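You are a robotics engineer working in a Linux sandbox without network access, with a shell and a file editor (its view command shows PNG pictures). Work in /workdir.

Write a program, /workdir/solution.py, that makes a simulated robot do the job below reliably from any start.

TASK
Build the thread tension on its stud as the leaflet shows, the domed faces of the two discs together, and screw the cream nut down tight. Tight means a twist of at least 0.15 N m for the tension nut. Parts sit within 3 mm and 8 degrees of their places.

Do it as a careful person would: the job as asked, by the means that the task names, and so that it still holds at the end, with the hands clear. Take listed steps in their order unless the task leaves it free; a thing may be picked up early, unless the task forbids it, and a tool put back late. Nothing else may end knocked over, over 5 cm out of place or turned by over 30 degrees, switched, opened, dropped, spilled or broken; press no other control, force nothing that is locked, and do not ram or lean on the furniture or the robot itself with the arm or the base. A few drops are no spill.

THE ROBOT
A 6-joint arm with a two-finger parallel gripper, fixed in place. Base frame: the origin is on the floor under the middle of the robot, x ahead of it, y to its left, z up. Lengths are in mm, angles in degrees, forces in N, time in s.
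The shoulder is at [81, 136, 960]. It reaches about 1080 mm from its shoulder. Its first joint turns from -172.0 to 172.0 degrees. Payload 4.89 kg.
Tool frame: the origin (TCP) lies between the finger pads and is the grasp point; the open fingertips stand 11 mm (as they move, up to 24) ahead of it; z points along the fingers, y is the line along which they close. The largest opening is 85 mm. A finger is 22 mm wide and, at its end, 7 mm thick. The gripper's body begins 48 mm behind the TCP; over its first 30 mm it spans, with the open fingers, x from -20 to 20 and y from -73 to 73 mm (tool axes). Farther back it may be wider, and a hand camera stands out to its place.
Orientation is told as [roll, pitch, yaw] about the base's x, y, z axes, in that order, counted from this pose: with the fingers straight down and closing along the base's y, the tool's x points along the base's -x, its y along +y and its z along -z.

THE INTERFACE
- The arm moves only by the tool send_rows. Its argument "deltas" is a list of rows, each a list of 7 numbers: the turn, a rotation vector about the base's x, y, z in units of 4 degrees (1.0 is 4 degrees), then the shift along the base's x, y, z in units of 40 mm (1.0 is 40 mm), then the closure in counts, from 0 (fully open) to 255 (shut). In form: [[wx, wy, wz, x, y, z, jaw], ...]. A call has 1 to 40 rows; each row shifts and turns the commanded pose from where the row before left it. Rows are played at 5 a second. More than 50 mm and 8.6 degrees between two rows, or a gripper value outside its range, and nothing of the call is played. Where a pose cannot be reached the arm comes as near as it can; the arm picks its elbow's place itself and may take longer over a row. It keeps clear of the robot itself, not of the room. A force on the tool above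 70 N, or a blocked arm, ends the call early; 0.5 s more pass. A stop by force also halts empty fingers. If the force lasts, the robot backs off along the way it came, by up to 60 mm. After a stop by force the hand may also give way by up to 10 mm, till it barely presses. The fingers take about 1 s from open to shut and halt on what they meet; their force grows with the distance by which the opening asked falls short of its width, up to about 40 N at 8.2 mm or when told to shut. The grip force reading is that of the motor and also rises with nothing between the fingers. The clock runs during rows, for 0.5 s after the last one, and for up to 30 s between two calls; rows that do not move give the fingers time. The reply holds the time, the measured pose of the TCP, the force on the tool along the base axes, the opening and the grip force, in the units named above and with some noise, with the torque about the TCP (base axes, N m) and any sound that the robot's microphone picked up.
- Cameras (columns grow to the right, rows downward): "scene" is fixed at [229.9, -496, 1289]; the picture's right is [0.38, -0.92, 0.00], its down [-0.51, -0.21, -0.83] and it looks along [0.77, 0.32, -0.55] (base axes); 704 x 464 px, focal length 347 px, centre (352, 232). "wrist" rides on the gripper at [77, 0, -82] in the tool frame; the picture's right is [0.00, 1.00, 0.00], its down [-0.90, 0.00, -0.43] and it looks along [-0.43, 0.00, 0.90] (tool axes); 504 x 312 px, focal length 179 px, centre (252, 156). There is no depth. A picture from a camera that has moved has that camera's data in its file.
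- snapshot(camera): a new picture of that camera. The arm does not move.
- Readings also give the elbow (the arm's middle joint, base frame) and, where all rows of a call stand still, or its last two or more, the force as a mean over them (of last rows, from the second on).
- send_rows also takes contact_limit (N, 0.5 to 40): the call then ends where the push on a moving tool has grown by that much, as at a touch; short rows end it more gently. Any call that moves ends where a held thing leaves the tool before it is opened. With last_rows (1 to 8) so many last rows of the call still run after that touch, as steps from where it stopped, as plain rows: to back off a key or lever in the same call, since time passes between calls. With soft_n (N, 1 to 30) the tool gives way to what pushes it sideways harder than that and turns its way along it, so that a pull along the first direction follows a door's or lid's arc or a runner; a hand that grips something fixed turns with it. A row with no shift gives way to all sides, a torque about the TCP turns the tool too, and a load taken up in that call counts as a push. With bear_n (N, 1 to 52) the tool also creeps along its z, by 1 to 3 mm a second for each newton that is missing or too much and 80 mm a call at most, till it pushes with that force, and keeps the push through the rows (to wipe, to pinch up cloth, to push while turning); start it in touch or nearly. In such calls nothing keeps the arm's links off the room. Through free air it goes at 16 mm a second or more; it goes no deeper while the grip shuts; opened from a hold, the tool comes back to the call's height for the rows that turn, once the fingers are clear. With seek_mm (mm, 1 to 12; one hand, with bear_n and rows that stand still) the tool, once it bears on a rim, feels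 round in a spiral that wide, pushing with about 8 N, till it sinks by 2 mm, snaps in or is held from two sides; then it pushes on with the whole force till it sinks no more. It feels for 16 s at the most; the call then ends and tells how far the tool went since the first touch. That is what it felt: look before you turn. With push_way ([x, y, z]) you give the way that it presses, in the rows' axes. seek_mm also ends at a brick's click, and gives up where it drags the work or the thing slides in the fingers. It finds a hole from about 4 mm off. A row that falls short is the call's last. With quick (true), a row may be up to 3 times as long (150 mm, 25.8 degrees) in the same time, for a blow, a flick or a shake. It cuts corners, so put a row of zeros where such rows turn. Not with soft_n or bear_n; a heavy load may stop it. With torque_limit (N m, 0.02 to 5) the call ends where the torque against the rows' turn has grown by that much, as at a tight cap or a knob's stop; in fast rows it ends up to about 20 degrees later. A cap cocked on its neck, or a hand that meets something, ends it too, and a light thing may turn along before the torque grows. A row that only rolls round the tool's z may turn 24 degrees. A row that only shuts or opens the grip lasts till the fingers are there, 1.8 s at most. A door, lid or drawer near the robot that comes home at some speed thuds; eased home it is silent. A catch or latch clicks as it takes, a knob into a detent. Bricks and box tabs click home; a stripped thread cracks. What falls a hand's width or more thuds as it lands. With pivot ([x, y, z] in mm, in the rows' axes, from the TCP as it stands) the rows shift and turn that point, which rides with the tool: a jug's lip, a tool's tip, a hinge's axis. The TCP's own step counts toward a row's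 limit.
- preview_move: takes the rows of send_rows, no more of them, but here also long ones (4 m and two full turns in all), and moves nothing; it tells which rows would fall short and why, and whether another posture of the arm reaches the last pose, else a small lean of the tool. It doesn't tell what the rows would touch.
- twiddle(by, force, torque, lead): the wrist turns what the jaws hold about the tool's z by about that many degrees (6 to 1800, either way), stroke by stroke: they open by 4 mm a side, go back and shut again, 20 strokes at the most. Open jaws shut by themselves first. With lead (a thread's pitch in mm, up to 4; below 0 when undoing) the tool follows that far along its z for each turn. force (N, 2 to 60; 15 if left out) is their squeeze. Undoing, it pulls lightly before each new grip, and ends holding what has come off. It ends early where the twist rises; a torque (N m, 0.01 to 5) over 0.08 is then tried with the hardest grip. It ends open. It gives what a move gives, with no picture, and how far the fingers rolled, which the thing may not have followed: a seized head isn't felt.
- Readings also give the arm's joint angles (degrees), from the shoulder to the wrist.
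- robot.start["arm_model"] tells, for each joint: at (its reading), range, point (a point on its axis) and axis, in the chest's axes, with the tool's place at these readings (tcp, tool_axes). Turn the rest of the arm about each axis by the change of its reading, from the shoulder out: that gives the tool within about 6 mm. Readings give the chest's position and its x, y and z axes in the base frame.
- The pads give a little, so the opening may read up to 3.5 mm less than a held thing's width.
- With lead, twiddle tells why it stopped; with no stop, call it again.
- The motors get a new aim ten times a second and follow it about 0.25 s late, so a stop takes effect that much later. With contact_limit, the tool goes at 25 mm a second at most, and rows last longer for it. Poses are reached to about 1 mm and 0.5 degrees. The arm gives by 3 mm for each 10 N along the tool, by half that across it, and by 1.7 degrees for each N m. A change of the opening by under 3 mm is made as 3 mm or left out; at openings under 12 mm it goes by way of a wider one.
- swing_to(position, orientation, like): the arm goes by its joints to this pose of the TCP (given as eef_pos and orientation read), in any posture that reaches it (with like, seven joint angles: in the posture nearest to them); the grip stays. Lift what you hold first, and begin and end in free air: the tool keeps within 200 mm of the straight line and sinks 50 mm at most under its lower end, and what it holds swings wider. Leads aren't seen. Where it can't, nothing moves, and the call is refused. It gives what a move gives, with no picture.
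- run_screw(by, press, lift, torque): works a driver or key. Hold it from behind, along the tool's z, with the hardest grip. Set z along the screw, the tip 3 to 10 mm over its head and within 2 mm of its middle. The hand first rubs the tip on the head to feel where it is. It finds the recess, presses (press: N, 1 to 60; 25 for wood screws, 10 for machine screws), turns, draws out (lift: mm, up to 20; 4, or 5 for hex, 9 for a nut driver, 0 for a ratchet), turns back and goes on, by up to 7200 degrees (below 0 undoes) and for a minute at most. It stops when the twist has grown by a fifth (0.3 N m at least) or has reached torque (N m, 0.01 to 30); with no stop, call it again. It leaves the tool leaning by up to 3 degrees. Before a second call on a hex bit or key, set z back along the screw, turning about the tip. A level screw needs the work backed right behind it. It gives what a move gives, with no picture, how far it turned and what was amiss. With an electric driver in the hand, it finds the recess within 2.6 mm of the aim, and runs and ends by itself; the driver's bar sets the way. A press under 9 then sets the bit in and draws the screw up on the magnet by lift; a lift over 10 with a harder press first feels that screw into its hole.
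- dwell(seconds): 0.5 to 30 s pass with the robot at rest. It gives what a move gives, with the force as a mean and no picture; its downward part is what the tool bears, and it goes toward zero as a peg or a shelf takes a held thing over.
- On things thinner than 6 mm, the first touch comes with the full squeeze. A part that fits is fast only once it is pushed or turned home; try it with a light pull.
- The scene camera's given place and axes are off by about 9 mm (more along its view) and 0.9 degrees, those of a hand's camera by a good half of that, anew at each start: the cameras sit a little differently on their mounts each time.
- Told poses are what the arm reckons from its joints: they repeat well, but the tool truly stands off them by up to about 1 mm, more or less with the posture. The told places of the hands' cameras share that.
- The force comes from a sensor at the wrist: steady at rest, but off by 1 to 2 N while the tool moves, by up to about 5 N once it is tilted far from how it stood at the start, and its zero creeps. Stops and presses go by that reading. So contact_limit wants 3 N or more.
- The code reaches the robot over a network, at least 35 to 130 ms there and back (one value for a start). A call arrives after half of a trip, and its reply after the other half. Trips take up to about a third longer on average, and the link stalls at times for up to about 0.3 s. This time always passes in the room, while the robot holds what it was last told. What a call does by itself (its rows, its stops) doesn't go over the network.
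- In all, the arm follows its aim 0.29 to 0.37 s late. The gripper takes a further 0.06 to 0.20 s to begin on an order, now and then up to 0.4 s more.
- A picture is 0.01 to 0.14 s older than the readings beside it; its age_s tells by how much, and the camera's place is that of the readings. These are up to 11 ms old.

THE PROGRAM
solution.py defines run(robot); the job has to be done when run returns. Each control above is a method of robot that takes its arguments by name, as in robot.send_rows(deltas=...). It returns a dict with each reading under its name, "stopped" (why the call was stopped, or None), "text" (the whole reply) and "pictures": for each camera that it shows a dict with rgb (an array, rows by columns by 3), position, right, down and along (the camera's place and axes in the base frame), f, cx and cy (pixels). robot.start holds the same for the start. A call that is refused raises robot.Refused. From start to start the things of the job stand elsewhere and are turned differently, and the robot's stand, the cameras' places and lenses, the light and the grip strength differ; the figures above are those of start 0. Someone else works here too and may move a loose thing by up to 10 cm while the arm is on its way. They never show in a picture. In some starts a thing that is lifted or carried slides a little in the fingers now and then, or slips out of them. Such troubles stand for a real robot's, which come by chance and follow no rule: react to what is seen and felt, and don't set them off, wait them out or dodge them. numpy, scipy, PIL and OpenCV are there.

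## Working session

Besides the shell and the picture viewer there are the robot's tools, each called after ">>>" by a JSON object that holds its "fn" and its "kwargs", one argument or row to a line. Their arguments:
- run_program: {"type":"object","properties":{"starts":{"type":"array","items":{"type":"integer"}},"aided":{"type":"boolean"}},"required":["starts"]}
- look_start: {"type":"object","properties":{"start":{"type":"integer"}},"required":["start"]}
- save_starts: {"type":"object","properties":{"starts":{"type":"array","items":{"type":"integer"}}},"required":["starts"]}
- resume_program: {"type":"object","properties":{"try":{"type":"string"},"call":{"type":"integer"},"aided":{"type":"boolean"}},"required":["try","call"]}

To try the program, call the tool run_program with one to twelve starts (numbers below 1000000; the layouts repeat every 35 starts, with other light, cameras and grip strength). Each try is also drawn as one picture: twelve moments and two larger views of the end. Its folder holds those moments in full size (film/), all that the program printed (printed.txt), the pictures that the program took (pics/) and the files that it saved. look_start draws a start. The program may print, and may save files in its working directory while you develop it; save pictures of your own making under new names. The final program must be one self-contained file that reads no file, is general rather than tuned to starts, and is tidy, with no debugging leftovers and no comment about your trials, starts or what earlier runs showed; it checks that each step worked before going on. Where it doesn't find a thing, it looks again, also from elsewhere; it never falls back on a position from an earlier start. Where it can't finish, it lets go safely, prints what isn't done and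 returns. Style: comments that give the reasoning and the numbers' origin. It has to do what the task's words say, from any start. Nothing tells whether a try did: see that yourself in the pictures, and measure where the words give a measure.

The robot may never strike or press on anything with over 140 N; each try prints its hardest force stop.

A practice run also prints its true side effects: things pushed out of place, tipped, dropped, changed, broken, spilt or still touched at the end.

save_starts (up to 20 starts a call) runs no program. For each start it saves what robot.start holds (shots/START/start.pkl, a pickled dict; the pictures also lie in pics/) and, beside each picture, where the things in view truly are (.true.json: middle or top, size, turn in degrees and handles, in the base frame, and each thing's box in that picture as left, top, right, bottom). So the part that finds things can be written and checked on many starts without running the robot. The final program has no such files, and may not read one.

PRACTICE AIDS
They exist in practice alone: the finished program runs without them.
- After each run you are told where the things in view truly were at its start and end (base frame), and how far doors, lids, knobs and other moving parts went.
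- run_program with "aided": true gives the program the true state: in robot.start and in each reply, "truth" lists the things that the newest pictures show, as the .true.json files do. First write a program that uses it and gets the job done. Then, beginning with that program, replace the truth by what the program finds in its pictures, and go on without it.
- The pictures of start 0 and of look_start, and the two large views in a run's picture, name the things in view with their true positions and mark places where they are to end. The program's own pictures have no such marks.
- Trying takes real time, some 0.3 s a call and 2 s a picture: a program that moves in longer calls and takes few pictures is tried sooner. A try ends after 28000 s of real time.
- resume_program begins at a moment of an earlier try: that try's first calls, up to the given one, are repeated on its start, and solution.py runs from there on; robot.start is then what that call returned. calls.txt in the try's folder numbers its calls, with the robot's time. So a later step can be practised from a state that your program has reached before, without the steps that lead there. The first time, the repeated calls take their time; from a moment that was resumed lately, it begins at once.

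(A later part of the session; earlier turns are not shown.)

```bash
cd /workdir && cmp solution.py dev/final_v4.py && echo "final in place" && cat runs/047_*/printed.txt | sort | uniq -c && ls runs/047_start6151/film | tail -4 && python3 - <<'EOF'
import glob,cv2,numpy as np
tiles=[]
for d in sorted(glob.glob('/workdir/runs/047_*')):
    im=cv2.imread(d+'/film.png')[600:1000,640:1280]
    im=cv2.resize(im,(400,250),interpolation=cv2.INTER_AREA)
    cv2.putText(im,d.split('start')[-1],(5,240),0,0.7,(255,255,255),2)
    tiles.append(im)
cv2.imwrite('/workdir/dev/ends047.png',np.vstack([np.hstack(tiles[i:i+4]) for i in range(0,12,4)]))
EOF
```

```text
final in place
     12 All eight parts are on the stud and the nut is tight.
08_305s.png
09_380s.png
10_494s.png
11_671s.png
```

View /workdir/dev/ends047.png

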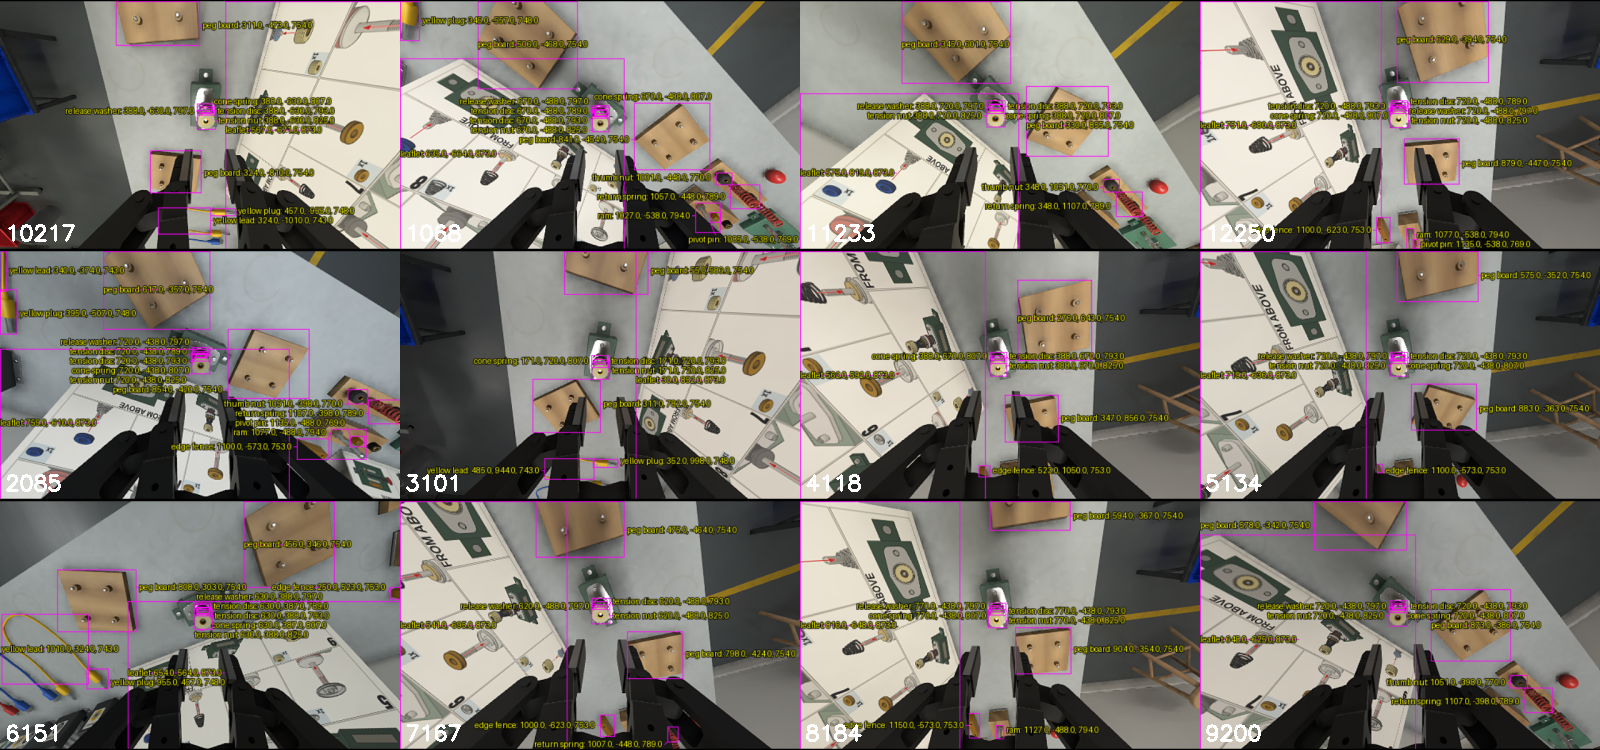

